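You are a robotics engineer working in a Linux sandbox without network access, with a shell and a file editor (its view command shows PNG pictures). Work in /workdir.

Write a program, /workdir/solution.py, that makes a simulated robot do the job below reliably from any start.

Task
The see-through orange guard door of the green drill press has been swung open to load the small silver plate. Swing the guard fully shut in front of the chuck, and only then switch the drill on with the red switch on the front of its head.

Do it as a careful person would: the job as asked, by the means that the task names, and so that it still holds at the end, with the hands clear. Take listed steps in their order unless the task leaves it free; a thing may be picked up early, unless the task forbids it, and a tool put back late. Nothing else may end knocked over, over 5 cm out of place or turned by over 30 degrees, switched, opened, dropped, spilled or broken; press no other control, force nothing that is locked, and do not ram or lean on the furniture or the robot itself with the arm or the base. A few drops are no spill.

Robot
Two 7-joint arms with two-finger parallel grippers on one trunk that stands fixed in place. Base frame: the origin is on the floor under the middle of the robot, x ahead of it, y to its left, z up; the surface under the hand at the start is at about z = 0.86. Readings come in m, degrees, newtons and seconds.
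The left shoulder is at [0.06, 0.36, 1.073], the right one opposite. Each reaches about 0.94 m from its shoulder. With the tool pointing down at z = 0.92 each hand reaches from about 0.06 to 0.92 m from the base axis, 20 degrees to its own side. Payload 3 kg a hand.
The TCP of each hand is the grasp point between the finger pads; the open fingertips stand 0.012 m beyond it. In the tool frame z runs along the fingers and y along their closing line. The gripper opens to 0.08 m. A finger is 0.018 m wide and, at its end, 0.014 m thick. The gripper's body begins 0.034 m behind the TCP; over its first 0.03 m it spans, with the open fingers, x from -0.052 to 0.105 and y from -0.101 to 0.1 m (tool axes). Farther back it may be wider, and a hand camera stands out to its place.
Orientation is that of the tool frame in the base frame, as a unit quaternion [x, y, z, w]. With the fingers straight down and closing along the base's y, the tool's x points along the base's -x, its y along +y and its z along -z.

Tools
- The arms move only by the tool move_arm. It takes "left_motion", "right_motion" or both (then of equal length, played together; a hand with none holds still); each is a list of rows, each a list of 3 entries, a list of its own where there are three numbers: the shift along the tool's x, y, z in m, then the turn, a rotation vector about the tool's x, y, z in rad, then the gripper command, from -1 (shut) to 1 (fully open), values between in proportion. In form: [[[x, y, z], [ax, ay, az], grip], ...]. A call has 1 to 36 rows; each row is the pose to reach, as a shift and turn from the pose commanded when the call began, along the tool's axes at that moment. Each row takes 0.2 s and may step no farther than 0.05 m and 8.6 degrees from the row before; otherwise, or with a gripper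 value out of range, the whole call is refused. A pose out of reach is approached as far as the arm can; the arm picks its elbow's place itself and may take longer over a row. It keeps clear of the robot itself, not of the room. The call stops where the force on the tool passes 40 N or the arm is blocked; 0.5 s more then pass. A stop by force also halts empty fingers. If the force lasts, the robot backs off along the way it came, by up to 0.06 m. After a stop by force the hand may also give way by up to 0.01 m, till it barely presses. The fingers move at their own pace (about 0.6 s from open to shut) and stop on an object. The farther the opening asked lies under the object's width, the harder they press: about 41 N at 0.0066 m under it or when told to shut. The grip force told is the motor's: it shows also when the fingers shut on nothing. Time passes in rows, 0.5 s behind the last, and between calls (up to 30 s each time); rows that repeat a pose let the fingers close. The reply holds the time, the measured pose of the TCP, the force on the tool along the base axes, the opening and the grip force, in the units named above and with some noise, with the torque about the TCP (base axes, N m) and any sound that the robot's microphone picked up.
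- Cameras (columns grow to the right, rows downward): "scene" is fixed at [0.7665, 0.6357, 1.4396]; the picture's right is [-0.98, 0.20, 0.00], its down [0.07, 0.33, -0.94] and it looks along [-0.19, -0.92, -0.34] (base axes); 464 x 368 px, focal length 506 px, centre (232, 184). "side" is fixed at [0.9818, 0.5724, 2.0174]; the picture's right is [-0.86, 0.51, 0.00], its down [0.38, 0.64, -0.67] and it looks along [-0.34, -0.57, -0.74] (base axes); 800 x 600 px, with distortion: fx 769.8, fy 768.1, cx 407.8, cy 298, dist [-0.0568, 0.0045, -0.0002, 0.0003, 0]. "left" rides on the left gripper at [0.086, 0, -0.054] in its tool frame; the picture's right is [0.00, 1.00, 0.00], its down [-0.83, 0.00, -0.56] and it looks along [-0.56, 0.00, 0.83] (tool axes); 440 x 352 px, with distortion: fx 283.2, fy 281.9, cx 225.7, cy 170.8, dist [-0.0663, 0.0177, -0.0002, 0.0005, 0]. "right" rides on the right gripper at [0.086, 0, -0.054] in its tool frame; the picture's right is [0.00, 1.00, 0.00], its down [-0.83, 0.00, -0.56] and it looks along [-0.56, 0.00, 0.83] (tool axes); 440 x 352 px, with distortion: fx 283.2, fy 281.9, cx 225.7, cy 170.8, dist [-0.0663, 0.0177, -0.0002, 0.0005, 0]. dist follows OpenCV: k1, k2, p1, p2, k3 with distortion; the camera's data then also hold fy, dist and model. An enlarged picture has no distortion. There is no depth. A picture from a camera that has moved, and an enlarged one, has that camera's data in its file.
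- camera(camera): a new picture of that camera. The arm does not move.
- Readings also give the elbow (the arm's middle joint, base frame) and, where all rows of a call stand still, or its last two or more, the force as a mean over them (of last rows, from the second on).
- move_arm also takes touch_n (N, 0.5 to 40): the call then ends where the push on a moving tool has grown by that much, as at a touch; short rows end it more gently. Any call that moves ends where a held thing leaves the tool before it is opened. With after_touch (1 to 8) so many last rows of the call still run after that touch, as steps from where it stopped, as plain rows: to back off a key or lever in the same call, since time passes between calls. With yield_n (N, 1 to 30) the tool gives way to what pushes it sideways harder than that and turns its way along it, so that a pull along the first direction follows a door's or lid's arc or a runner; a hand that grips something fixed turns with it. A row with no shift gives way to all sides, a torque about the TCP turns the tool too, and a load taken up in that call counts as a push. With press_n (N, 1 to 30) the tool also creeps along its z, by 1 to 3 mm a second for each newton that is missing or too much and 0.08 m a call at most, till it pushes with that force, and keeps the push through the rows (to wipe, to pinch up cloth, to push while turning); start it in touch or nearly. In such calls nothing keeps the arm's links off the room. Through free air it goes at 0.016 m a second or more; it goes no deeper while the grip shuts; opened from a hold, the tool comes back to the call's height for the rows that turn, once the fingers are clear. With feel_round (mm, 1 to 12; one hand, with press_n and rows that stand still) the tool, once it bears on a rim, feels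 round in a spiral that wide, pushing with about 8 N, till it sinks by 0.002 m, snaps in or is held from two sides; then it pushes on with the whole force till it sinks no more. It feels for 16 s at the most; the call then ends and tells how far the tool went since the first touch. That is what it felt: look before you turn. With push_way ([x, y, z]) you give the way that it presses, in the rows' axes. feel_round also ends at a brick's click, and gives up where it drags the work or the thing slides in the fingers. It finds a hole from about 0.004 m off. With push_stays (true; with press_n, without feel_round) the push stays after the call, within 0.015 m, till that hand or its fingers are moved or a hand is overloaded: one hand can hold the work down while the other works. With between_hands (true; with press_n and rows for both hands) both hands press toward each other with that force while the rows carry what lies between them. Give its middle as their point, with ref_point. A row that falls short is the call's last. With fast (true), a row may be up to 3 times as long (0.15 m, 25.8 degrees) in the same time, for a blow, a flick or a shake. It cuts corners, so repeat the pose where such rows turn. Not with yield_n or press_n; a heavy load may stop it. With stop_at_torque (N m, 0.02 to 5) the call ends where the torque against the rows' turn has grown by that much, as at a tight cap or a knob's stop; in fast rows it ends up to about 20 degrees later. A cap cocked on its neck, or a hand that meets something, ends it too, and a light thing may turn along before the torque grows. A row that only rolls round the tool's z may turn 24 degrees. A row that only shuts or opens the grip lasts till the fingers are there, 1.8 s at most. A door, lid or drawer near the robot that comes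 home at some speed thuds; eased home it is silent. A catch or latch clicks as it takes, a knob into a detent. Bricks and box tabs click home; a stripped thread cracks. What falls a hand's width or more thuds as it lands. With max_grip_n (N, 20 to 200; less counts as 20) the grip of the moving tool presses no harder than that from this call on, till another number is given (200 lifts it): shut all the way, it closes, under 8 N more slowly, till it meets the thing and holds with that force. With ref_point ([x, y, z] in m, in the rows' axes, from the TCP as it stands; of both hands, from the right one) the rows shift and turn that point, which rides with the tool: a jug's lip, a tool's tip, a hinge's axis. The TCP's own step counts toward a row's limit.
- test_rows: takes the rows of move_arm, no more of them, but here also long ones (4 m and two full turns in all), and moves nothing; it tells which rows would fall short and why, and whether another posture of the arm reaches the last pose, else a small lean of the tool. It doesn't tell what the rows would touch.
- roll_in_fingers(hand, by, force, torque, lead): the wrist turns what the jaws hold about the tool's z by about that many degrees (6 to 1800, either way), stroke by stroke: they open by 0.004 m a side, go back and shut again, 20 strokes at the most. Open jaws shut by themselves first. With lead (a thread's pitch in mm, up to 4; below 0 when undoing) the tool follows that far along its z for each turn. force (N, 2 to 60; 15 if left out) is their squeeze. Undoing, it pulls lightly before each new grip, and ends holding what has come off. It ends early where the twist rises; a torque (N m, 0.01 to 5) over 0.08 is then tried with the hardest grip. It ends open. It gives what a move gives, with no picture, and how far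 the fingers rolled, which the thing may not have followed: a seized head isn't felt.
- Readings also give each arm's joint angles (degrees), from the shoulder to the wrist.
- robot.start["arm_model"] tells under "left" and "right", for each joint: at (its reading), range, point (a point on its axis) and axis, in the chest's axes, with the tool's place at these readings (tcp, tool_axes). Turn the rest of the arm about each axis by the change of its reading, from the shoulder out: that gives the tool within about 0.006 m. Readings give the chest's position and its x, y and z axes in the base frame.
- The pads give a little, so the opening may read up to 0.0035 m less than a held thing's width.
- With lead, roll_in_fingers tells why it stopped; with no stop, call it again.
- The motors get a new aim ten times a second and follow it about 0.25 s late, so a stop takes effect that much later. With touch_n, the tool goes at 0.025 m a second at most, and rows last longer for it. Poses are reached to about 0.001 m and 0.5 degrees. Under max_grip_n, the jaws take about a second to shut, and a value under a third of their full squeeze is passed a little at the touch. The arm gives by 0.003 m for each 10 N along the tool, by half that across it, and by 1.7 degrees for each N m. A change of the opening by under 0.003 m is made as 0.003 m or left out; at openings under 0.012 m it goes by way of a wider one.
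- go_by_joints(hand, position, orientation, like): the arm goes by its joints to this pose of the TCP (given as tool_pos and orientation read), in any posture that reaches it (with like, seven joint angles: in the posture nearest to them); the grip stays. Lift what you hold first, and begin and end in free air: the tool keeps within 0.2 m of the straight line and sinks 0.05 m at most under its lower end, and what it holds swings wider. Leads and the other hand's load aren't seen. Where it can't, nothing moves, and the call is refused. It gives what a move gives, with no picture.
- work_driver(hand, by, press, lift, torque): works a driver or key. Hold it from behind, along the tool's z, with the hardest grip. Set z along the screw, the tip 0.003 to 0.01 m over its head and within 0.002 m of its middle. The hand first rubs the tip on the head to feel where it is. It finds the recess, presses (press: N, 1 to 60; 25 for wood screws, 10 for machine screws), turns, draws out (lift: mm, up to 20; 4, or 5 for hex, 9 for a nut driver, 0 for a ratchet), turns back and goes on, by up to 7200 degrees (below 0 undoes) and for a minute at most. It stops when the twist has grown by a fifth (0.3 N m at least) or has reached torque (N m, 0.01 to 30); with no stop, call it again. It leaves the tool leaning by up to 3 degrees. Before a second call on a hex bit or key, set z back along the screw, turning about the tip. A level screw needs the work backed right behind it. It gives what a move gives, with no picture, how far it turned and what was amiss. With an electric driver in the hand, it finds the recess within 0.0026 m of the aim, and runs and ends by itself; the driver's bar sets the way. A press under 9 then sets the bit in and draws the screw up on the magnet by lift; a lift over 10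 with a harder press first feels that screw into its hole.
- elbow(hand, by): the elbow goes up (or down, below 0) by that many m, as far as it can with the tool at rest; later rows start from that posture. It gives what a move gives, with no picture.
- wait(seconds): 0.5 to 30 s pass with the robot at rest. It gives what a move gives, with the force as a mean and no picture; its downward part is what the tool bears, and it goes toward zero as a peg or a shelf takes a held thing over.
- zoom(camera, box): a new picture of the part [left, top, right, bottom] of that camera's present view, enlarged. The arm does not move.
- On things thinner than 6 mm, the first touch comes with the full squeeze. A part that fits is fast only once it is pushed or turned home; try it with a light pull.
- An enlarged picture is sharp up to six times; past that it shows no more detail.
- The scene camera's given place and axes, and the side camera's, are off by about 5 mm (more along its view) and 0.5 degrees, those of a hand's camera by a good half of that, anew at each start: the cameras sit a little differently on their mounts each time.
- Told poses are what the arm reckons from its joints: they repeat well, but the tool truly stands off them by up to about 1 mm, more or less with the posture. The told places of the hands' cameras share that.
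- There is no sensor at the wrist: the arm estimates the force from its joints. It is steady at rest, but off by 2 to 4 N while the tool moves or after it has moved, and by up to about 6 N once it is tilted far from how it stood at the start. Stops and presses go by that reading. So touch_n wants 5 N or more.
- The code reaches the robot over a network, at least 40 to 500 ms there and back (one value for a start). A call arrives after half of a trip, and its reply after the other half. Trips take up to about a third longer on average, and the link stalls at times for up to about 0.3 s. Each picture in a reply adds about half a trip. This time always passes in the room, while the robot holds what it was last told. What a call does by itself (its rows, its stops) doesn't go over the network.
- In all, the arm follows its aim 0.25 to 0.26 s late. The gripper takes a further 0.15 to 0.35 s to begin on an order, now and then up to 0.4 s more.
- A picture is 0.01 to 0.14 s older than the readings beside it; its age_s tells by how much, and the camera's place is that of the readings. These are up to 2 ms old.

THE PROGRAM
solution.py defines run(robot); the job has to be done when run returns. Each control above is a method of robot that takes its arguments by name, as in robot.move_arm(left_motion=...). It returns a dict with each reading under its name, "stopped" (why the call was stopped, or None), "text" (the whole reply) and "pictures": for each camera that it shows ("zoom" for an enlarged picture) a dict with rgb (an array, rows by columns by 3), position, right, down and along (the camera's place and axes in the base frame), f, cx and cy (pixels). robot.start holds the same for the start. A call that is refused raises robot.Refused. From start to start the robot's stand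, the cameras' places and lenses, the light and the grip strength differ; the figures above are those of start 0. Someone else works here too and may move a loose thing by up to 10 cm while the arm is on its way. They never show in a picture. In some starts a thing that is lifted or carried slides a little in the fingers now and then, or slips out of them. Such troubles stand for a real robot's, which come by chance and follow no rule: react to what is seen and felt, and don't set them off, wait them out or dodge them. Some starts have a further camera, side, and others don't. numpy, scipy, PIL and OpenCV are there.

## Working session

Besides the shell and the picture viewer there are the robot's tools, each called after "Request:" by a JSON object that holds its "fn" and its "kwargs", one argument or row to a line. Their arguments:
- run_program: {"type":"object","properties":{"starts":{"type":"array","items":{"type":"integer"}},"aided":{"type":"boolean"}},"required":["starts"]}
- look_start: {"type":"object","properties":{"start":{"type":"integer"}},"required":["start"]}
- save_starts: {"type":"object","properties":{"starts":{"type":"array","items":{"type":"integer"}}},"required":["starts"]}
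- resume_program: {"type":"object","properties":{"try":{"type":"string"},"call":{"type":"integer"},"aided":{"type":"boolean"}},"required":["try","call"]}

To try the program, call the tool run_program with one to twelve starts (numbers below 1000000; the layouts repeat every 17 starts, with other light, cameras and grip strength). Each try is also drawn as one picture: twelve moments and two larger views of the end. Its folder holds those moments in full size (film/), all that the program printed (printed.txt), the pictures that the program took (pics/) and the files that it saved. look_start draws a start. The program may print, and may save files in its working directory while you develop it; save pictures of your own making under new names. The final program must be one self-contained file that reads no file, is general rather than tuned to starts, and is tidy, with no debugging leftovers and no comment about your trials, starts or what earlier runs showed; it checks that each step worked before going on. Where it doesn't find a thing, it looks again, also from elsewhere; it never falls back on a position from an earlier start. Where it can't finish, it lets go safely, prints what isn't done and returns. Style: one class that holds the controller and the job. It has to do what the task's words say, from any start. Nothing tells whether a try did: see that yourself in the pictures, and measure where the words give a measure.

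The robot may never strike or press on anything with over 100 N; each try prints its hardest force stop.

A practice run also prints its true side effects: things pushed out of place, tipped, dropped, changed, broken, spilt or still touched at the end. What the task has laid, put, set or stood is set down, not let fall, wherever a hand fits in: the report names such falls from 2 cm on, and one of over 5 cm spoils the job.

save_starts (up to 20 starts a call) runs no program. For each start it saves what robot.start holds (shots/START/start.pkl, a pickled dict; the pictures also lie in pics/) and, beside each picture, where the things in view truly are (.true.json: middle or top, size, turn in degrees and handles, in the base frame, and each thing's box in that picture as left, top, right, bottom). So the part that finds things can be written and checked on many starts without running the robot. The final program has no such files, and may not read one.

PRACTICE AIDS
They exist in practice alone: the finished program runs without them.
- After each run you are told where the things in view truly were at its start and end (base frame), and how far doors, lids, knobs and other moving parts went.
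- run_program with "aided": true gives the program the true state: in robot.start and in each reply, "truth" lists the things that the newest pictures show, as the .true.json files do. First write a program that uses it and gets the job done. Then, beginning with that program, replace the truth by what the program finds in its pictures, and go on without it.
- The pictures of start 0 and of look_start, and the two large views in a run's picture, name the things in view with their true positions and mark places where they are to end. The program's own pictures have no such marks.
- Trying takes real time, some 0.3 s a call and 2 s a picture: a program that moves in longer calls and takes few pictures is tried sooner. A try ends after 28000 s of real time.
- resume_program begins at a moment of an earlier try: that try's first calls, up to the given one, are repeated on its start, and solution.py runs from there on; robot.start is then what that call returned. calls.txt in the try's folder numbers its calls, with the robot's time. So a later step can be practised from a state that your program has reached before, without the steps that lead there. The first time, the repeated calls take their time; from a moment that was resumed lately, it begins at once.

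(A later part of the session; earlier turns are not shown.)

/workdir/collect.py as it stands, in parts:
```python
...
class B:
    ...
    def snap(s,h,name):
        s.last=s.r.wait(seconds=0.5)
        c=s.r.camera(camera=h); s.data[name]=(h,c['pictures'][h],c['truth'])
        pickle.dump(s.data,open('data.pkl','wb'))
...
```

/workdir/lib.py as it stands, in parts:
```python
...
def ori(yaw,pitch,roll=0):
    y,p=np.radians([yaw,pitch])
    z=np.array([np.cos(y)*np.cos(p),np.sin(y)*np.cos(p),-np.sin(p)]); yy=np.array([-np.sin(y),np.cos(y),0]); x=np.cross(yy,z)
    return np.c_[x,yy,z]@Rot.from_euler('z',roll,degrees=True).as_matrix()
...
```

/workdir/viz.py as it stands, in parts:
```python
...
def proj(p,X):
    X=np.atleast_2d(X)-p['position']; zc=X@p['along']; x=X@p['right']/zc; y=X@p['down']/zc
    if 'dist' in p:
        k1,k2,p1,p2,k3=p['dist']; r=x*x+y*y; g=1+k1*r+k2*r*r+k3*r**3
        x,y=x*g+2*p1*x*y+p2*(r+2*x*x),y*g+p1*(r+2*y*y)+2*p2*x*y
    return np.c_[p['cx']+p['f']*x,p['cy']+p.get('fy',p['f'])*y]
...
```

View /workdir/m.png

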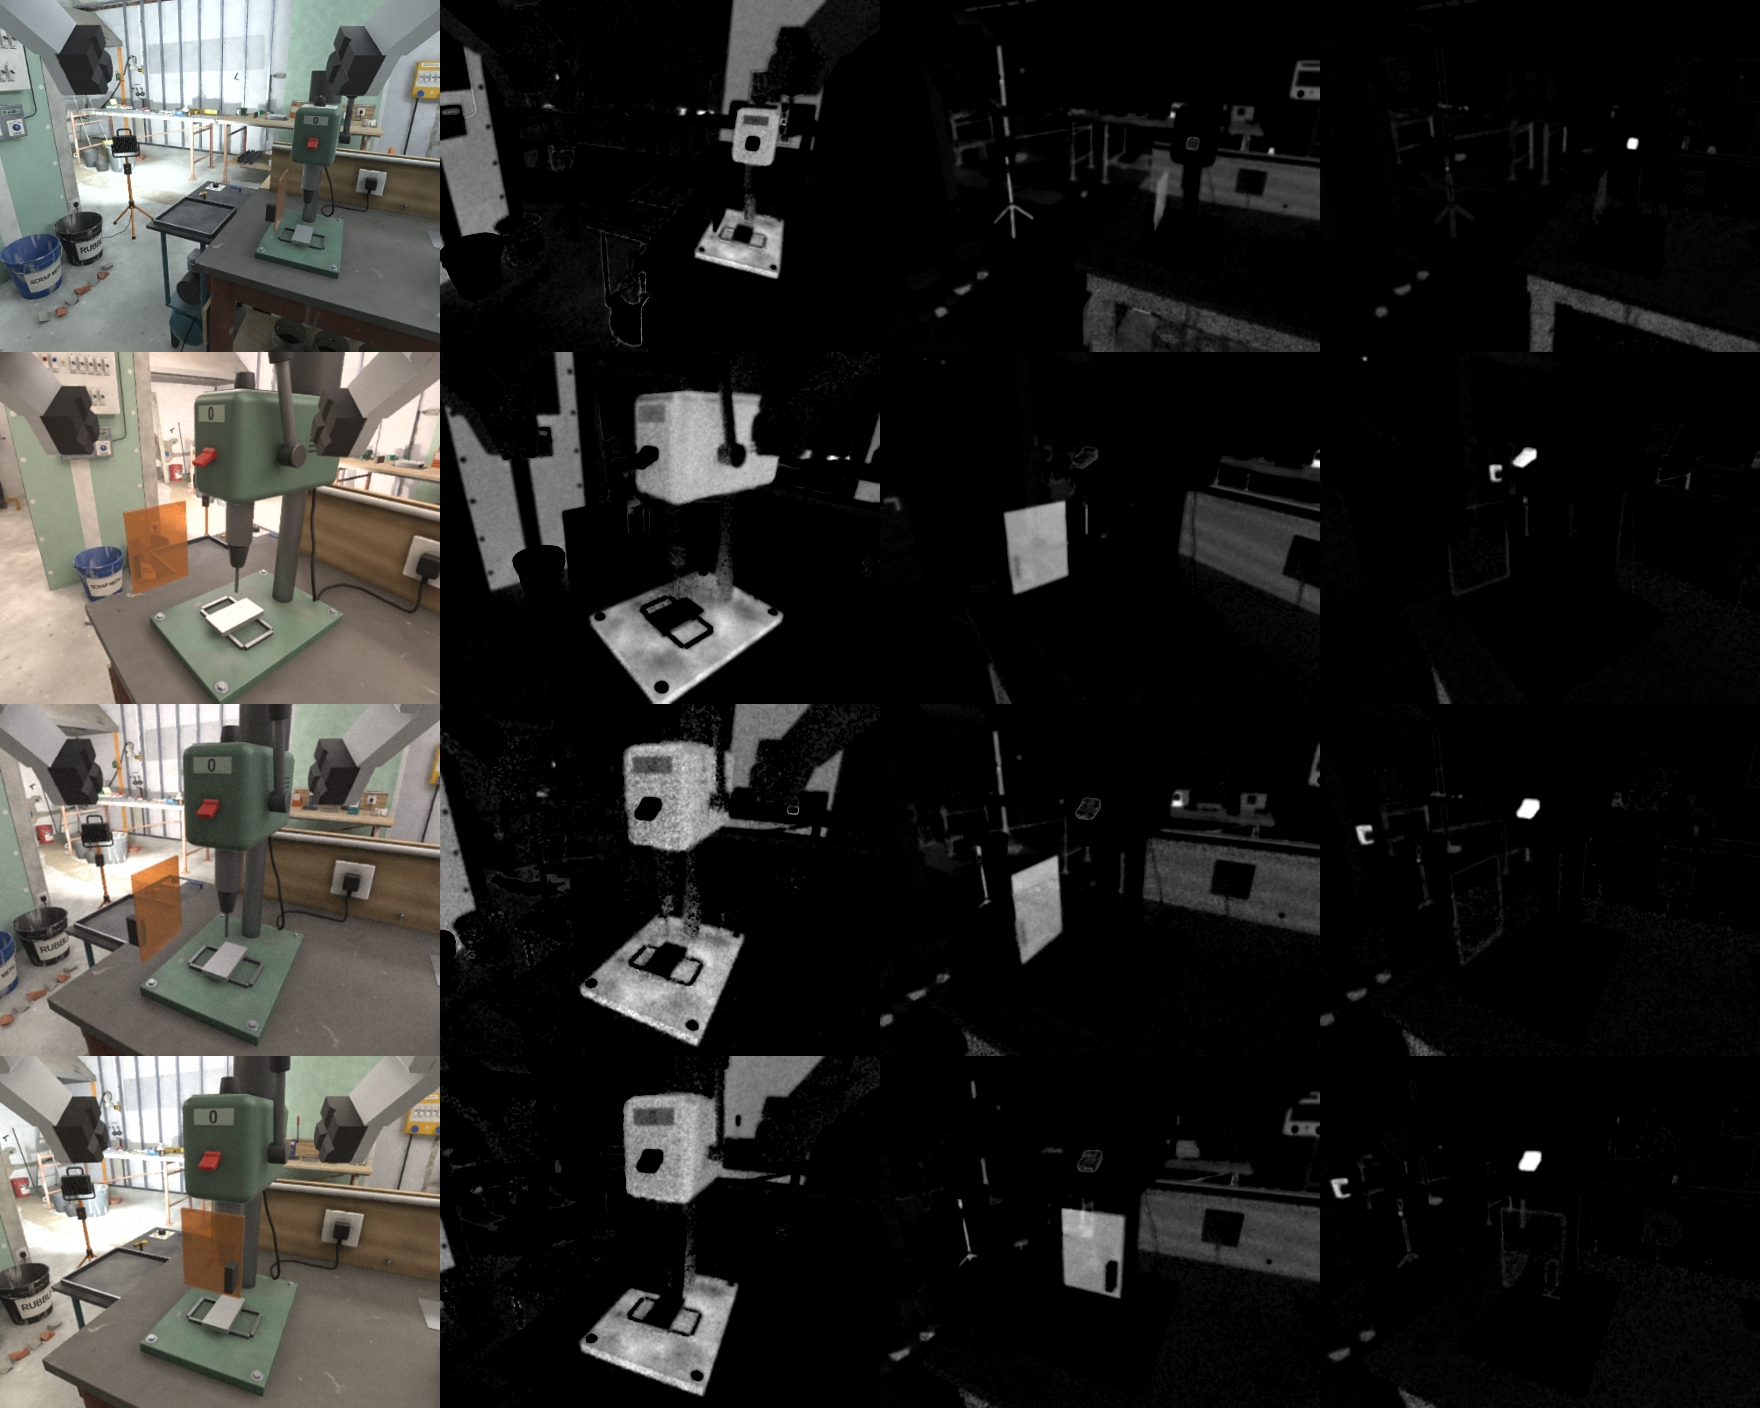

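```bash
cd /workdir; cat > solution.py <<'E'
"""Swing the chuck guard of the drill press shut, then switch the drill on.

The drill is found by fitting a model of its coloured parts to the pictures.
The drill's frame has its origin on the pivot of the switch, x out of the front
of the head, y toward the free edge of the shut guard, and z up.
"""
import itertools

import cv2
import numpy as np
from scipy.ndimage import map_coordinates
from scipy.optimize import least_squares
from scipy.spatial.transform import Rotation

# Parts of the drill as rounded boxes: colour, low corner, high corner, rounding (m).
# The guard's box is measured from its hinge, and the paddle's from its pivot.
PARTS = {
    "base": ("green", (-0.225, -0.100, -0.300), (0.055, 0.100, -0.283), 0.003),
    "head": ("green", (-0.205, -0.050, -0.060), (-0.001, 0.050, 0.070), 0.012),
    "guard": ("orange", (0.000, 0.000, -0.190), (0.003, 0.096, -0.070), 0.0),
    "paddle": ("red", (-0.002, -0.011, -0.004), (0.024, 0.011, 0.004), 0.001),
}
HINGE = np.array([0.005, -0.049, 0.0])
HANDLE_FACE = 0.027         # how far the handle's face stands out from the hinge's plane
HANDLE_RADIUS = 0.082       # from the hinge to the handle's middle
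HANDLE_HEIGHT = -0.150
PADDLE_OFF, PADDLE_ON = np.radians([-30.0, 30.0])
SHUT_WITHIN = np.radians(3.0)

# A state of the drill: x, y, z, heading of its front, guard's angle, paddle's angle.
HEADING, GUARD, PADDLE = 3, 4, 5

SIDES = {"left": 1.0, "right": -1.0}
SHOULDER = np.array([0.06, 0.36, 1.073])
REST = np.array([0.45, 0.33, 1.30])
CAMERA_IN_TOOL = np.array([0.086, 0.0, -0.054])
TIP_CORNER = np.array([-0.008, -0.012, 0.011])   # of the shut fingers, in tool axes
TIP_EDGE = np.array([-0.009, 0.0, 0.012])
OPEN, SHUT = 1.0, -1.0
MOST_ROWS = 36
UP = np.array([0.0, 0.0, 1.0])


class DrillJob:
    """Controller and job: find the drill, shut its guard, flip its switch."""

    def __init__(self, robot):
        self.robot = robot
        self.readings = robot.start
        self.drill = None
        self.to_do = ["shut the guard", "switch the drill on"]

    # ---------------------------------------------------------------- pictures

    @staticmethod
    def make_view(camera, picture):
        """A picture with its camera's data and a 0..1 map for each colour."""
        log = np.log(cv2.GaussianBlur(picture["rgb"].astype(np.float32), (0, 0), 0.7) + 12)
        reddish, yellowish = log[..., 0] - log[..., 1], log[..., 1] - log[..., 2]
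        reddish, yellowish = reddish - np.median(reddish), yellowish - np.median(yellowish)
        f = picture["f"]
        return {
            "camera": camera,
            "position": np.asarray(picture["position"], float),
            "axes": np.array([picture["right"], picture["down"], picture["along"]], float),
            "lens": np.array([[f, 0, picture["cx"] - 0.5],
                              [0, picture.get("fy", f), picture["cy"] - 0.5], [0, 0, 1]]),
            "dist": np.asarray(picture.get("dist", np.zeros(5)), float),
            "green": np.clip(np.minimum(-reddish, 3 * yellowish + 0.1) / 0.2, 0, 1),
            "orange": np.clip(np.minimum(reddish, 1.5 * yellowish) / 0.5, 0, 1),
            "red": np.clip((reddish - np.abs(yellowish)) / 0.7, 0, 1),
        }

    def take_view(self, camera):
        self.readings = self.robot.wait(seconds=0.5)
        return self.make_view(camera, self.robot.camera(camera=camera)["pictures"][camera])

    @staticmethod
    def project(view, points, mount=np.zeros(6)):
        """Pixels of points; mount is the camera's small shift and turn off its told place."""
        local = (points - view["position"]) @ view["axes"].T
        local = local + mount[:3] + np.cross(mount[3:], local)
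        x, y = np.clip(local[:, :2] / np.maximum(local[:, 2:], 1e-3), -1.5, 1.5).T
        k1, k2, p1, p2, k3 = view["dist"]
        r = x * x + y * y
        radial = 1 + r * (k1 + r * (k2 + r * k3))
        bent = np.c_[x * radial + 2 * p1 * x * y + p2 * (r + 2 * x * x),
                     y * radial + 2 * p2 * x * y + p1 * (r + 2 * y * y)]
        return bent * view["lens"].diagonal()[:2] + view["lens"][:2, 2]

    @staticmethod
    def colour_at(view, colour, pixels):
        """The colour map at these pixels; NaN outside the picture."""
        return map_coordinates(view[colour], [pixels[..., 1], pixels[..., 0]], order=1, cval=np.nan)

    # ----------------------------------------------------------- drill's model

    @staticmethod
    def turn_about_z(angle):
        c, s = np.cos(angle), np.sin(angle)
        return np.array([[c, -s, 0], [s, c, 0], [0, 0, 1]])

    def place(self, drill, points, part=None):
        """Points of the drill's frame, or of a moving part, in the base frame."""
        points = np.asarray(points, float)
        if part == "guard":
            points = points @ self.turn_about_z(-drill[GUARD]).T + HINGE
        elif part == "paddle":
            c, s = np.cos(drill[PADDLE]), np.sin(drill[PADDLE])
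            points = points @ np.array([[c, 0, s], [0, 1, 0], [-s, 0, c]])
        return points @ self.turn_about_z(drill[HEADING]).T + drill[:3]

    @staticmethod
    def vertices(part):
        _, low, high, rounding = PARTS[part]
        corners = np.array(list(itertools.product(*zip(np.add(low, rounding), np.subtract(high, rounding)))))
        ways = np.array([way for way in itertools.product((0, 1), repeat=3) if any(way)], float)
        ways /= np.linalg.norm(ways, axis=1, keepdims=True)
        outward = np.array(list(itertools.product((-1, 1), repeat=3)))
        return (corners[:, None] + rounding * outward[:, None] * ways).reshape(-1, 3)

    def filled(self, drill, part, views):
        """How well the part's place shows the part's colour, 0..1 over the views that hold it."""
        colour, low, high, _ = PARTS[part]
        grid = np.array(list(itertools.product((0.08, 0.36, 0.64, 0.92), repeat=3)))
        points = self.place(drill, low + grid * np.subtract(high, low), part)
        values = np.concatenate([self.colour_at(view, colour, self.project(view, points)) for view in views])
        seen = values[np.isfinite(values)]
        return float(seen.sum()) / max(len(seen), len(points))

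    def best_angle(self, drill, part, index, angles, views):
        """The drill with one of its angles set to that which fills the part best."""
        trials = np.tile(drill, (len(angles), 1))
        trials[:, index] = angles
        return max(trials, key=lambda trial: self.filled(trial, part, views))

    def with_moving_parts(self, drill, views):
        drill = self.best_angle(drill, "guard", GUARD, np.radians(np.arange(0, 101, 5)), views)
        return self.best_angle(drill, "paddle", PADDLE, [PADDLE_OFF, PADDLE_ON], views)

    def match_outline(self, drill, part, view, mount, reach):
        """Pair points of the part's outline with the colour's edge within reach pixels.

        Gives the points, their outward normals, the edge pixels and how many points were sought.
        """
        vertices = self.vertices(part)
        pixels = self.project(view, self.place(drill, vertices, part), mount)
        hull = cv2.convexHull(pixels.astype(np.float32), returnPoints=False).ravel()
        points, normals = [], []
        for a, b in zip(hull, np.roll(hull, -1)):
            along = pixels[b] - pixels[a]
            length = np.linalg.norm(along)
            count = int(length / (2 if part == "paddle" else 5))
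            for share in (np.arange(count) + 0.5) / max(count, 1):
                points.append(vertices[a] + share * (vertices[b] - vertices[a]))
                normals.append(np.array([along[1], -along[0]]) / length)
        points, normals = np.reshape(points, (-1, 3)), np.reshape(normals, (-1, 2))
        pixels = self.project(view, self.place(drill, points, part), mount)
        offsets = np.arange(-reach - 1.5, reach + 1.6, 0.25)
        profiles = self.colour_at(view, PARTS[part][0], pixels[:, None] + offsets[:, None] * normals[:, None])
        inside = np.isfinite(profiles).all(axis=1)
        drops = np.nan_to_num(profiles[:, :-12] - profiles[:, 12:])
        best = drops.argmax(axis=1)
        found = inside & (drops.max(axis=1) > 0.25) & (best > 0) & (best < drops.shape[1] - 1)
        edges = pixels + offsets[6:-6][best, None] * normals
        return points[found], normals[found], edges[found], int(inside.sum())

    def fit(self, drill, views):
        """Fit the drill, and each camera's mount, to the colour edges in the views.

        Gives the drill and, for each part, the share of its outline that lies on an edge.
        """
        cameras = sorted({view["camera"] for view in views})
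        spread = np.concatenate([[0.1, 0.1, 0.1, 1.0, 1.0, 1.0]] + [
            np.repeat([0.003, 0.005], 3) * (1.0 if camera in SIDES else 1.7) for camera in cameras])
        prior = np.r_[drill, np.zeros(6 * len(cameras))]

        def mount(state, view):
            return state[6:].reshape(-1, 6)[cameras.index(view["camera"])]

        def misses(state, matches):
            off = np.concatenate([
                np.sum((self.project(view, self.place(state, points, part), mount(state, view)) - edges)
                       * normals, axis=1) for view, part, points, normals, edges, _ in matches])
            return np.r_[0.7 * np.sign(off) * np.sqrt(np.log1p(off * off)), (state - prior) / spread]

        state = prior
        for reach in (12, 8, 5, 3, 2):
            matches = [(view, part) + self.match_outline(state, part, view, mount(state, view), reach)
                       for view in views for part in PARTS]
            state = least_squares(misses, state, x_scale=spread, max_nfev=8, args=(matches,)).x
        support = {part: sum(len(m[2]) for m in matches if m[1] == part)
                   / max(1, sum(m[5] for m in matches if m[1] == part)) for part in PARTS}
        return state[:6], support

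    # ------------------------------------------------------- finding the drill

    @staticmethod
    def switch_rays(view):
        """Sight lines to the red spots that have green beside them, with their angular sizes."""
        count, labels, stats, middles = cv2.connectedComponentsWithStats((view["red"] > 0.5).astype(np.uint8))
        rays = []
        for label in range(1, count):
            width = np.sqrt(stats[label, cv2.CC_STAT_AREA])
            if not 2.5 < width < 45:
                continue
            column, row = np.round(middles[label]).astype(int)
            half = int(1.5 * width) + 2
            around = view["green"][max(row - half, 0):row + half + 1, max(column - half, 0):column + half + 1]
            if np.mean(around > 0.4) > 0.12:
                flat = cv2.undistortPoints(middles[label].reshape(1, 1, 2), view["lens"], view["dist"])
                way = np.append(flat.ravel(), 1.0) @ view["axes"]
                rays.append((view["position"], way / np.linalg.norm(way), width / view["lens"][0, 0]))
        return rays

    def switch_candidates(self, views):
        """Places within reach where two such sight lines meet on a thing of the switch's size."""
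        places = []
        for first, second in itertools.combinations([self.switch_rays(view) for view in views], 2):
            for (p, a, size_a), (q, b, size_b) in itertools.product(first, second):
                if np.linalg.norm(np.cross(a, b)) < 0.2:
                    continue
                s, t = np.linalg.lstsq(np.c_[a, -b], q - p, rcond=None)[0]
                middle = (p + s * a + q + t * b) / 2
                if (np.linalg.norm(p + s * a - q - t * b) < 0.03
                        and all(0.007 < size < 0.04 for size in (s * size_a, t * size_b))
                        and np.linalg.norm(middle[:2]) < 1.3
                        and all(np.linalg.norm(middle - other) > 0.008 for other in places)):
                    places.append(middle)
        return places

    def spot_drill(self, views):
        """The drill as these views show it, or None."""
        guesses = []
        for spot in self.switch_candidates(views):
            trials = [np.r_[spot - self.turn_about_z(heading) @ [0.010, 0, -0.005], heading, 0, PADDLE_OFF]
                      for heading in np.radians(np.arange(0, 360, 5))]
            scores = [self.filled(trial, "base", views) + self.filled(trial, "head", views) for trial in trials]
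            guesses.append((max(scores), trials[int(np.argmax(scores))]))
        for score, guess in sorted(guesses, key=lambda entry: -entry[0])[:3]:
            if score > 0.6:
                drill, support = self.fit(self.with_moving_parts(guess, views), views)
                if min(support["base"], support["head"]) > 0.35 and support["paddle"] > 0.25:
                    return drill
        return None
E
cat > offl.py <<'E'
import pickle,glob,numpy as np,types,importlib,time
import solution as S
J=S.DrillJob(types.SimpleNamespace(start={}))
def load(s):
    d=pickle.load(open(f'data/{s}.pkl','rb'))
    return d,{k:J.make_view(c,p) for k,(c,p,t) in d.items()}
def truth(d,k='start_scene'):
    th={t['name']:t for t in d['start_scene'][2]}
    w=th['bench drill switch']; g=th['drill chuck guard']
    n=np.array([-1,1,0])/2**.5; y=np.array([-1,-1,0])/2**.5
    # average of rounded truths
    P=np.mean([np.array(w['pivot']),np.array(w['handles'][0])-0.02*(0.866*n-0.5*np.array([0,0,1])),np.array(w['centre'])-0.012*(0.866*n-0.5*np.array([0,0,1]))],axis=0)
    return np.r_[P,np.radians([135,90,-30])]
def err(x,t):
    R=J.turn_about_z(t[3]); return np.r_[1000*R.T@(x[:3]-t[:3]),np.degrees(x[3:]-t[3:])]
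STARTS=sorted(int(f.split('/')[1][:-4]) for f in glob.glob('data/*.pkl'))
np.set_printoptions(precision=1,suppress=True,linewidth=200)
OPENV=['open_r1','open_r0','open_l0','open_l1']
E
python - <<'E'
from offl import *
for s in STARTS:
    d,v=load(s); t=truth(d)
    t0=time.time()
    x=J.spot_drill([v[k] for k in ['start_scene','start_side','survey_left','survey_right']])
    t1=time.time()
    print(s,'coarse',err(x,t) if x is not None else None,round(t1-t0,1),end=' ')
    vs=[v[k] for k in OPENV]
    x,sup=J.fit(J.with_moving_parts(x,vs),vs)
    print('fine',err(x,t),{k:round(a,2) for k,a in sup.items()},round(time.time()-t1,1))
E
```

```text
2 coarse [ 5.9  5.1  5.1 -0.2  0.3 -6.4] 1.9 fine [ 4.8  1.8  4.3  0.2 -1.1 -1.4] {'base': 0.88, 'head': 0.32, 'guard': 0.62, 'paddle': 0.67} 1.1
3 coarse [ 3.5  2.8 -0.8 -0.2 -0.2 -6. ] 1.8 fine [ 4.6  0.7  0.9  0.1 -5.2 -4.4] {'base': 0.9, 'head': 0.26, 'guard': 0.56, 'paddle': 0.76} 1.1
4 coarse [ 5.1  6.2  1.  -0.   0.5 -2.2] 1.8 fine [-2.   1.5 -0.4 -0.3 -3.3  2.2] {'base': 0.77, 'head': 0.43, 'guard': 0.62, 'paddle': 0.89} 1.0
5 coarse None 1.6 Traceback (most recent call last):
  File "<stdin>", line 9, in <module>
  File "/workdir/solution.py", line 138, in with_moving_parts
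    drill = self.best_angle(drill, "guard", GUARD, np.radians(np.arange(0, 101, 5)), views)
  File "/workdir/solution.py", line 134, in best_angle
    trials[:, index] = angles
    ~~~~~~^^^^^^^^^^
IndexError: index 4 is out of bounds for axis 1 with size 1
```

```bash
cd /workdir; cat > calib.py <<'E'
from offl import *
from scipy.optimize import least_squares
from scipy.sparse import lil_matrix
names=list(S.PARTS)
def getd(): return np.concatenate([np.r_[S.PARTS[p][1],S.PARTS[p][2]] for p in names]+[S.HINGE[:2]])
def setd(D):
    for i,p in enumerate(names): S.PARTS[p]=(S.PARTS[p][0],tuple(D[6*i:6*i+3]),tuple(D[6*i+3:6*i+6]),S.PARTS[p][3])
    S.HINGE[:2]=D[24:26]
obs=[]
for si,s in enumerate(STARTS):
    d,v=load(s); t=truth(d)
    for k in v:
        if k.startswith('start'): continue
        x=t.copy()
        if k.startswith(('shut','on')): x[4]=0
        if k.startswith('on'): x[5]=np.radians(30)
        obs.append((si*2+(v[k]['camera']=='left'),v[k],x))
M=np.zeros((2*len(STARTS),6)); D=getd(); sp=np.repeat([0.003,0.005],3)
for it,reach in enumerate([12,10,8,6,4,3,3,2,2]):
    ms=[]
    for ci,v,x in obs:
        for i,p in enumerate(names):
            pts,nr,ed,n=J.match_outline(x,p,v,M[ci],reach)
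            lo,hi=D[6*i:6*i+3],D[6*i+3:6*i+6]
            ms.append((ci,v,x,i,p,(pts-lo)/(hi-lo),nr,ed,n))
    # Gauss-Newton
    for _ in range(2):
        N=26+M.size; A=np.zeros((N,N)); g=np.zeros(N); allr=[]
        for ci,v,x,i,p,fr,nr,ed,n in ms:
            if not len(fr): continue
            idx=list(range(6*i,6*i+6))+[24,25]+list(range(26+6*ci,32+6*ci))
            def res(q):
                S.HINGE[:2]=q[6:8]
                return np.sum((J.project(v,J.place(x,q[:3]+fr*(q[3:6]-q[:3]),p),q[8:])-ed)*nr,axis=1)
            q=np.r_[D,M.ravel()][idx]; r=res(q); Jm=np.array([(res(q+1e-5*e)-r)/1e-5 for e in np.eye(14)]).T
            w=0.5/(1+r*r); A[np.ix_(idx,idx)]+=Jm.T@(w[:,None]*Jm); g[idx]+=Jm.T@(w*r); allr.append(r)
        pw=np.r_[np.full(26,1/0.003**2),np.tile(1/sp**2,len(M))]
        A+=np.diag(pw); g[26:]+=pw[26:]*M.ravel()
        st=-np.linalg.solve(A,g); D=D+st[:26]; M+=st[26:].reshape(-1,6); setd(D)
    print(it,np.median(np.abs(np.concatenate(allr))),{p:round(sum(len(m[5]) for m in ms if m[4]==p)/sum(m[8] for m in ms if m[4]==p),2) for p in names})
print(D[:24].reshape(4,6)*1000,D[24:]*1000)
print('mount mean',M.mean(0)*1000,'std',M.std(0)*1000)
pickle.dump((D,M),open('calib.pkl','wb'))
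E
time python calib.py
```

```text
0 0.6028070344183343 {'base': 0.92, 'head': 0.82, 'guard': 0.89, 'paddle': 0.97}
1 0.4311575884312595 {'base': 0.92, 'head': 0.82, 'guard': 0.92, 'paddle': 1.0}
2 0.4692566293700357 {'base': 0.91, 'head': 0.8, 'guard': 0.92, 'paddle': 1.0}
3 0.4716217063108001 {'base': 0.89, 'head': 0.78, 'guard': 0.91, 'paddle': 0.99}
4 0.30503577971179474 {'base': 0.88, 'head': 0.75, 'guard': 0.88, 'paddle': 0.97}
5 0.2706593797109071 {'base': 0.88, 'head': 0.73, 'guard': 0.88, 'paddle': 0.95}
6 0.26142453316893 {'base': 0.88, 'head': 0.73, 'guard': 0.88, 'paddle': 0.94}
7 0.2751219989056593 {'base': 0.87, 'head': 0.68, 'guard': 0.87, 'paddle': 0.91}
8 0.2617778508044706 {'base': 0.87, 'head': 0.68, 'guard': 0.87, 'paddle': 0.9}
[[-220.4 -100.3 -298.9   59.4  100.3 -278.8]
 [-218.6  -46.3  -57.6   -2.7   45.9   69.2]
 [  -1.9    4.3 -188.7    0.8   92.1  -69.1]
 [  -6.1  -11.    -2.4   23.2   10.1    3.5]] [  5.7 -48.7]
mount mean [-0.2 -0.7 -0.4  0.1  1.4  1.4] std [1.9 1.9 2.8 2.5 2.7 2.3]
real	0m11.580s
user	0m11.386s
sys	0m0.270s
```

```bash
cd /workdir; python - <<'E'
s=open('solution.py').read()
a=s.index('    "base": ('); b=s.index('HANDLE_FACE')
s=s[:a]+'''    "base": ("green", (-0.220, -0.100, -0.299), (0.060, 0.100, -0.279), 0.003),
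    "head": ("green", (-0.219, -0.046, -0.058), (-0.002, 0.046, 0.069), 0.012),
    "guard": ("orange", (-0.0015, 0.004, -0.189), (0.0015, 0.092, -0.069), 0.0),
    "paddle": ("red", (-0.006, -0.0105, -0.003), (0.0235, 0.0105, 0.003), 0.001),
}
HINGE = np.array([0.005, -0.0485, 0.0])
'''+s[b:]
open('solution.py','w').write(s)
E
cat > ev.py <<'E'
from offl import *
E1=[];E2=[]
for s in STARTS:
    d,v=load(s); t=truth(d)
    x=J.spot_drill([v[k] for k in ['start_scene','start_side','survey_left','survey_right'] if k in v])
    x2=J.spot_drill([v[k] for k in ['survey_left','survey_right']])
    print(s,'coarse',err(x,t) if x is not None else None,'hands only',err(x2,t) if x2 is not None else None)
    vs=[v[k] for k in OPENV]
    y,sup=J.fit(J.with_moving_parts(x,vs),vs); E1.append(err(y,t))
    print('   fine',err(y,t),{k:round(a,2) for k,a in sup.items()})
    vs=vs+[v[k] for k in ['start_scene','start_side','survey_left','survey_right'] if k in v]
    y,sup=J.fit(J.with_moving_parts(x,vs),vs); E2.append(err(y,t))
    print('   all ',err(y,t))
    for ks in (['shut_l0','shut_r1','shut_r0'],['shut_r1','shut_r0'],['on_r0','on_r1']):
        if ks[0] in v:
            vs=[v[k] for k in ks]; z,sup=J.fit(J.with_moving_parts(y,vs),vs)
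            print('      ',ks,err(z,t)[:4],np.degrees(z[4:]),{k:round(a,2) for k,a in sup.items()})
for E in (E1,E2): print(np.mean(E,0),np.std(E,0),np.abs(E).max(0))
E
python ev.py
```

```text
2 coarse [ 2.4  3.9 -0.4  0.3  0.8  0.6] hands only [1.7 3.1 1.2 0.2 1.1 0.8]
   fine [ 1.7  1.1  2.1  0.1 -0.3 -0.2] {'base': 0.91, 'head': 0.65, 'guard': 0.89, 'paddle': 0.91}
   all  [ 1.7  1.2  1.3  0.1 -0.1  0.1]
       ['shut_l0', 'shut_r1', 'shut_r0'] [-0.3  0.4  2.1 -0.1] [  0.4 -29.2] {'base': 0.85, 'head': 0.68, 'guard': 0.97, 'paddle': 0.85}
       ['shut_r1', 'shut_r0'] [-0.5  0.3  1.8 -0.1] [  0.6 -27.9] {'base': 0.87, 'head': 0.67, 'guard': 0.94, 'paddle': 0.79}
       ['on_r0', 'on_r1'] [-0.3  0.   1.8 -0.2] [ 0.6 31.9] {'base': 0.87, 'head': 0.7, 'guard': 0.95, 'paddle': 0.86}
3 coarse [ 0.5 -1.6 -2.4  0.3  0.2  0.3] hands only [ 0.3 -3.2 -1.2 -0.1  0.9 -1.3]
   fine [ 0.4  0.7 -0.9 -0.  -0.2  0.9] {'base': 0.9, 'head': 0.67, 'guard': 0.88, 'paddle': 0.86}
   all  [ 0.5  0.8 -1.8  0.  -0.1  0.9]
       ['shut_l0', 'shut_r1', 'shut_r0'] [-0.4  0.3 -0.7  0.1] [  0.2 -27.8] {'base': 0.83, 'head': 0.65, 'guard': 0.82, 'paddle': 0.77}
       ['shut_r1', 'shut_r0'] [-0.6  0.5  0.4  0.2] [  0.4 -26.2] {'base': 0.86, 'head': 0.63, 'guard': 0.7, 'paddle': 0.66}
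       ['on_r0', 'on_r1'] [-1.6  0.9 -0.4  0.1] [ 0.3 34.3] {'base': 0.86, 'head': 0.62, 'guard': 0.69, 'paddle': 0.89}
4 coarse [-0.3  2.7 -2.1 -0.   0.1 -1.7] hands only [-1.1  4.3 -2.1 -0.4  1.6 -0.7]
   fine [-3.   3.  -1.3 -0.2  0.1 -0.8] {'base': 0.89, 'head': 0.72, 'guard': 0.89, 'paddle': 0.93}
   all  [-2.8  3.  -1.9 -0.   0.2 -0.8]
       ['shut_l0', 'shut_r1', 'shut_r0'] [-1.   2.8 -1.8 -0.2] [  0.2 -29.4] {'base': 0.83, 'head': 0.71, 'guard': 0.88, 'paddle': 0.89}
       ['shut_r1', 'shut_r0'] [-1.1  2.8 -2.7 -0. ] [  0.3 -28.5] {'base': 0.85, 'head': 0.69, 'guard': 0.81, 'paddle': 0.84}
       ['on_r0', 'on_r1'] [-1.6  2.6 -3.2 -0.1] [ 0.2 33. ] {'base': 0.86, 'head': 0.69, 'guard': 0.81, 'paddle': 0.85}
5 coarse [ 3.7  1.1  2.   0.4  0.7 -1.7] hands only [ 3.6  0.7 -0.3  0.3  0.8 -1.8]
   fine [ 1.4  0.4 -1.3  0.2 -0.2  1.4] {'base': 0.89, 'head': 0.68, 'guard': 0.88, 'paddle': 0.9}
   all  [ 1.4  0.4  0.6  0.1 -0.   1.1]
       ['shut_l0', 'shut_r1', 'shut_r0'] [ 0.2 -1.5 -0.1  0.2] [  0.4 -29. ] {'base': 0.85, 'head': 0.67, 'guard': 0.96, 'paddle': 0.86}
       ['shut_r1', 'shut_r0'] [ 0.2 -1.6  2.   0.3] [  0.6 -27.9] {'base': 0.88, 'head': 0.65, 'guard': 0.94, 'paddle': 0.8}
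       ['on_r0', 'on_r1'] [-1.3 -0.8  1.3  0.2] [ 0.6 33.4] {'base': 0.88, 'head': 0.66, 'guard': 0.93, 'paddle': 0.85}
7 coarse [-0.7 -3.4  0.9  0.3  0.3  1. ] hands only [-5.1 -3.2  0.5  0.3  1.9  1.1]
   fine [-0.1 -0.8  1.3  0.1 -0.2 -0.3] {'base': 0.9, 'head': 0.71, 'guard': 0.89, 'paddle': 0.92}
   all  [ 0.  -0.6  1.5  0.2  0.   0.1]
       ['shut_l0', 'shut_r1', 'shut_r0'] [-1.9  0.5  1.6 -0. ] [  0.4 -28.4] {'base': 0.84, 'head': 0.7, 'guard': 0.86, 'paddle': 0.85}
       ['shut_r1', 'shut_r0'] [-1.9  0.8 -0.2  0.1] [  0.5 -26.7] {'base': 0.88, 'head': 0.69, 'guard': 0.78, 'paddle': 0.75}
       ['on_r0', 'on_r1'] [-1.8 -0.3 -0.5  0.1] [ 0.5 32.9] {'base': 0.88, 'head': 0.66, 'guard': 0.77, 'paddle': 0.87}
9 coarse [-1.2 -0.7 -0.2  0.3  0.5 -0.2] hands only [-2.9 -0.7 -1.  -0.1  0.8 -0.4]
   fine [-2.  -0.4 -1.3  0.1 -0.3  0.6] {'base': 0.9, 'head': 0.73, 'guard': 0.88, 'paddle': 0.87}
   all  [-1.8 -0.4 -0.7  0.1  0.   0.7]
12 coarse [ 3.   0.1  0.   0.2  0.4 -1. ] hands only [ 2.5 -0.1 -0.3  0.2  1.1 -0.6]
   fine [ 1.1 -0.7  0.3  0.  -0.4  0.6] {'base': 0.89, 'head': 0.66, 'guard': 0.88, 'paddle': 0.9}
   all  [ 1.1 -0.5  0.6  0.1 -0.1  0.3]
       ['shut_l0', 'shut_r1', 'shut_r0'] [-1.3 -0.6  0.5 -0.1] [  0.3 -29. ] {'base': 0.82, 'head': 0.69, 'guard': 0.85, 'paddle': 0.89}
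       ['shut_r1', 'shut_r0'] [-1.3 -0.9 -1.6 -0.1] [  0.4 -28.2] {'base': 0.84, 'head': 0.67, 'guard': 0.76, 'paddle': 0.82}
       ['on_r0', 'on_r1'] [-0.8 -0.5 -1.8 -0.1] [ 0.5 32.1] {'base': 0.85, 'head': 0.65, 'guard': 0.76, 'paddle': 0.87}
13 coarse [ 1.5  1.5 -1.7 -0.1  1.  49. ] hands only [ 2.1 -0.5 -0.2 -0.1  1.4  0. ]
   fine [ 0.1  0.8  1.2  0.1 -0.1 -1.4] {'base': 0.91, 'head': 0.69, 'guard': 0.88, 'paddle': 0.9}
   all  [ 0.3  0.9  0.2 -0.   0.3 -1.1]
15 coarse [ 1.7 -2.1 -1.3  0.2 -0.2  1.1] hands only [ 2.2  0.2 -2.1  0.2  1.1  1.6]
   fine [-0.5  1.6 -0.9 -0.  -0.2  0.1] {'base': 0.91, 'head': 0.65, 'guard': 0.91, 'paddle': 0.91}
   all  [-0.5  1.3 -0.7  0.  -0.2  0.4]
       ['shut_l0', 'shut_r1', 'shut_r0'] [ 0.8  1.4 -1.4 -0.1] [  0.3 -28.3] {'base': 0.83, 'head': 0.7, 'guard': 0.96, 'paddle': 0.85}
       ['shut_r1', 'shut_r0'] [ 0.8  1.6 -2.1 -0.1] [  0.4 -28.2] {'base': 0.86, 'head': 0.66, 'guard': 0.94, 'paddle': 0.79}
       ['on_r0', 'on_r1'] [ 0.9  0.3 -2.2 -0.1] [ 0.5 31.8] {'base': 0.86, 'head': 0.66, 'guard': 0.95, 'paddle': 0.85}
[-0.1  0.6 -0.1  0.  -0.2  0.1] [1.5 1.1 1.3 0.1 0.1 0.8] [3.  3.  2.1 0.2 0.4 1.4]
[-0.   0.7 -0.1  0.1 -0.   0.2] [1.4 1.1 1.2 0.1 0.2 0.7] [2.8 3.  1.9 0.2 0.3 1.1]
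```

```bash
cd /workdir; python - <<'E'
s=open('solution.py').read()
a=s.index('HANDLE_FACE ='); b=s.index('class DrillJob')
s=s[:a]+'''HANDLE = np.array([0.027, 0.082, -0.150])   # middle of the handle's face, from the hinge
PADDLE_OFF, PADDLE_ON = np.radians([-30.0, 30.0])
ANGLE_OF_SHUT_GUARD = np.radians(2.0)       # at most
ANGLE_OF_ON_PADDLE = np.radians(15.0)       # at least

# A state of the drill: x, y, z, heading of its front, guard's angle, paddle's angle.
HEADING, GUARD, PADDLE = 3, 4, 5

# Places on the left side of the robot; MIRROR turns them into those of either hand.
MIRROR = {"right": np.array([1.0, -1.0, 1.0]), "left": np.array([1.0, 1.0, 1.0])}
SHOULDER = np.array([0.06, 0.36, 1.073])
REST = np.array([0.45, 0.33, 1.30])

# Points in the tool's frame: the camera, and a corner and the upper edge of the shut fingertips.
CAMERA = np.array([0.086, 0.0, -0.054])
TIP_CORNER = np.array([-0.008, -0.012, 0.011])
TIP_EDGE = np.array([-0.009, 0.0, 0.012])
OPEN, SHUT = 1.0, -1.0
MOST_ROWS = 36


'''+s[b:]
s=s.replace('''        self.drill = None
        self.to_do = ["shut the guard", "switch the drill on"]
''','''        self.drill = None
        self.hand_out = None
''').replace('camera in SIDES','camera in MIRROR')
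s+='''
    def find_drill(self):
        """Look round from the rest poses until the drill is in view."""
        views = []
        for swing, pitch in ((0, 50), (35, 50), (-35, 50), (0, 70)):
            for hand in MIRROR:
                self.rest(hand, swing, pitch)
            views += [self.take_view(camera) for camera in self.robot.start["pictures"]]
            self.drill = self.spot_drill(views)
            if self.drill is not None:
                return
        raise RuntimeError("the drill press was not found")

    def look_at_drill(self, hand, swing, rise):
        """A close view from the hand's own side, swung outward by so many degrees."""
        yaw = self.bearing(hand) - np.radians(swing) * MIRROR[hand][1]
        turn = self.pointing(yaw, np.radians(50 + 170 * rise))
        camera = self.drill[:3] + [-0.35 * np.cos(yaw), -0.35 * np.sin(yaw), rise]
        self.bring_out(hand)
        if self.move(hand, [(camera - turn @ CAMERA, turn)], OPEN):
            raise RuntimeError(f"the {hand} hand met something on its way to look")
        return self.take_view(hand)

    def inspect(self, hands=tuple(MIRROR)):
        """Measure the drill, its guard and its switch from close by; look again if that is unclear."""
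        views = []
        for swings, rise in (((-10, 22), 0.04), ((0, 12), 0.10)):
            for hand in sorted(hands, key=lambda name: name != self.hand_out):
                views += [self.look_at_drill(hand, swing, rise) for swing in swings]
            drill = self.drill
            for _ in range(2):
                drill, support = self.fit(self.with_moving_parts(drill, views), views)
            if min(support.values()) > 0.4:
                self.drill = drill
                return
            hands = tuple(MIRROR)
        raise RuntimeError("the guard and the switch could not be made out")

    # ------------------------------------------------------------------ moving

    @staticmethod
    def pointing(yaw, pitch):
        """Tool axes that point along yaw, pitch below level, with the camera underneath."""
        return Rotation.from_euler("ZY", [yaw, np.pi / 2 + pitch]).as_matrix()

    def pose(self, hand):
        return (np.array(self.readings[f"{hand}_tool_pos"]),
                Rotation.from_quat(self.readings[f"{hand}_orientation"]).as_matrix())

    def bearing(self, hand):
        """Yaw of the line from the hand's shoulder to the drill."""
        way = self.drill[:3] - SHOULDER * MIRROR[hand]
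        return np.arctan2(way[1], way[0])

    def slant(self, hand):
        """By how much that line is turned from pointing squarely at the drill's front."""
        return (self.bearing(hand) - self.drill[HEADING]) % (2 * np.pi) - np.pi

    @staticmethod
    def rows(origin, poses, grip):
        start, axes = origin
        return [[(axes.T @ (place - start)).tolist(), Rotation.from_matrix(axes.T @ turn).as_rotvec().tolist(), grip]
                for place, turn in poses]

    def move(self, hand, path, grip=SHUT, speed=0.2, **stops):
        """Go straight from pose to pose of the path; True if a force stopped the hand."""
        poses = [self.pose(hand)]
        for place, turn in path:
            start, axes = poses[-1]
            spin = Rotation.from_matrix(axes.T @ turn).as_rotvec()
            count = int(max(np.linalg.norm(place - start) / (0.2 * speed), np.linalg.norm(spin) / np.radians(8))) + 1
            poses += [(start + share * (place - start), axes @ Rotation.from_rotvec(share * spin).as_matrix())
                      for share in np.arange(1, count + 1) / count]
        for first in range(0, len(poses) - 1, MOST_ROWS):
            rows = self.rows(poses[first], poses[first + 1:first + 1 + MOST_ROWS], grip)
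            self.readings = self.robot.move_arm(**{f"{hand}_motion": rows}, **stops)
            if self.readings["stopped"]:
                return True
        return False

    def travel(self, hand, path, grip=SHUT, speed=0.2):
        """A move through free air that has to arrive."""
        if self.move(hand, path, grip, speed) or np.linalg.norm(self.pose(hand)[0] - path[-1][0]) > 0.01:
            raise RuntimeError(f"the {hand} hand did not get where it was sent")

    def rest(self, hand, swing=0, pitch=50):
        turn = self.pointing(np.radians(swing - 20 * MIRROR[hand][1]), np.radians(pitch))
        self.travel(hand, [(REST * MIRROR[hand], turn)], OPEN)

    def bring_out(self, hand):
        """Only one hand is near the drill at a time: send the other one to rest."""
        if self.hand_out not in (None, hand):
            self.rest(self.hand_out)
        self.hand_out = hand

    def first_in_reach(self, options, plan):
        """The first (hand, tool axes) of the options whose planned path the arm can follow."""
        for hand, turn in options:
            self.bring_out(hand)
            rows = self.rows(self.pose(hand), plan(turn), SHUT)
            if "fall short" not in self.robot.test_rows(**{f"{hand}_motion": rows})["text"]:
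                return hand, turn
        raise RuntimeError("neither hand reaches the place")

    def withdraw(self):
        """Draw the working hand back along its fingers, and send it to rest."""
        if self.hand_out is not None:
            place, turn = self.pose(self.hand_out)
            if np.linalg.norm(place - self.drill[:3]) < 0.22:
                self.move(self.hand_out, [(place - 0.08 * turn[:, 2], turn)], speed=0.05)
            self.bring_out(None)

    # ----------------------------------------------------------------- the job

    def guard_is_shut(self):
        return self.drill is not None and self.drill[GUARD] < ANGLE_OF_SHUT_GUARD

    def drill_is_on(self):
        return self.drill is not None and self.drill[PADDLE] > ANGLE_OF_ON_PADDLE

    def at_handle(self, turn, angle, gap=0.0):
        """The pose with the fingertips gap off the handle's face when the guard stands at this angle.

        The fingers' corner leads while the guard is wide open; toward shut their middle takes over.
        """
        drill = self.drill.copy()
        drill[GUARD] = angle
        outward = np.interp(np.degrees(angle), [0, 30, 90], [0.010, 0.001, -0.003])
        return self.place(drill, HANDLE + [gap, outward, 0], "guard") - turn @ TIP_CORNER, turn

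    def guard_path(self, turn):
        """Stand-off, a place beside the handle, and the arc till the guard is nearly shut."""
        angle, nearly_shut = self.drill[GUARD], np.radians(4)
        beside = self.at_handle(turn, angle, 0.025)
        arc = np.linspace(max(angle, nearly_shut), nearly_shut, int(angle / np.radians(5)) + 2)
        return [(beside[0] - 0.08 * turn[:, 2], turn), beside] + [self.at_handle(turn, a) for a in arc]

    def push_guard(self, force):
        """Push the guard round by its handle, and ease it home till its stop is felt."""
        yaw = self.drill[HEADING] + np.radians(175)
        options = [(hand, self.pointing(yaw, np.radians(pitch)))
                   for hand in sorted(MIRROR, key=lambda name: abs(self.slant(name))) for pitch in (30, 20)]
        hand, turn = self.first_in_reach(options, lambda t: self.guard_path(t) + [self.at_handle(t, 0, -0.008)])
        stand_off, beside, *arc = self.guard_path(turn)
        self.travel(hand, [stand_off])
        stopped = (self.move(hand, [beside], speed=0.025, touch_n=12)
                   or self.move(hand, arc, speed=0.05, touch_n=force + 5)
                   or self.move(hand, [self.at_handle(turn, 0, -0.012)], speed=0.0025, touch_n=force))
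        self.travel(hand, [(self.pose(hand)[0] - 0.1 * turn[:, 2], turn)], speed=0.08)
        return stopped

    def shut_guard(self):
        for force in (12, 22, 33):
            felt_stop = self.push_guard(force)
            self.inspect()
            if felt_stop and self.guard_is_shut():
                return
        if not self.guard_is_shut():
            raise RuntimeError("the guard does not go shut")

    def at_switch(self, turn, out, height):
        """The pose with the fingertips' upper edge so far out from, and above, the switch's pivot."""
        return self.place(self.drill, [out, 0, height]) - turn @ TIP_EDGE, turn

    def flip_switch(self, force, height):
        """Slide the shut fingers in under the paddle and lift it till it snaps over."""
        inward = self.drill[HEADING] + np.pi
        hands = sorted(MIRROR, key=lambda name: np.linalg.norm(self.drill[:3] - SHOULDER * MIRROR[name]))
        options = [(hand, self.pointing(inward + np.clip(self.slant(hand), -0.35, 0.35), np.radians(pitch)))
                   for hand in hands for pitch in (15, 25)]
        out, below = 0.009, -0.030
        hand, turn = self.first_in_reach(options, lambda t: [
            self.at_switch(t, 0.09, below), self.at_switch(t, out, below), self.at_switch(t, out, height)])
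        self.travel(hand, [self.at_switch(turn, 0.09, below)])
        if self.move(hand, [self.at_switch(turn, out, below)], speed=0.025, touch_n=12):
            front = self.turn_about_z(self.drill[HEADING])[:, 0]
            out += 0.005 + (self.pose(hand)[0] - self.at_switch(turn, out, below)[0]) @ front
            self.travel(hand, [self.at_switch(turn, out, below)], speed=0.025)
        self.move(hand, [self.at_switch(turn, out, height)], speed=0.01, touch_n=force)
        self.travel(hand, [self.at_switch(turn, out + 0.002, below + 0.008),
                           self.at_switch(turn, 0.1, below + 0.008)], speed=0.07)
        return hand

    def switch_on(self):
        for force, height in ((25, -0.003), (38, 0.002), (38, 0.006)):
            if self.drill_is_on():
                return
            if not self.guard_is_shut():
                self.shut_guard()
            self.inspect([self.flip_switch(force, height)])
        if not self.drill_is_on():
            raise RuntimeError("the switch does not stay on")

    def work(self):
        self.find_drill()
        self.inspect()
        self.shut_guard()
        self.switch_on()
        if not self.guard_is_shut():
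            self.shut_guard()

    def run(self):
        for stage in (self.work, self.withdraw):
            try:
                stage()
            except (RuntimeError, self.robot.Refused) as trouble:
                print(f"Trouble: {trouble}.")
        undone = [step for step, done in (("shutting the guard", self.guard_is_shut()),
                                          ("switching the drill on", self.drill_is_on())) if not done]
        print(f"Not done: {' and '.join(undone)}." if undone else "The guard is shut and the drill is on.")


def run(robot):
    DrillJob(robot).run()
'''
open('solution.py','w').write(s)
E
python - <<'E'
import solution as S, numpy as np
from lib import ori
print(np.abs(S.DrillJob.pointing(np.radians(-50),np.radians(30))-ori(-50,30)).max())
E
```

```text
1.1102230246251565e-16
```

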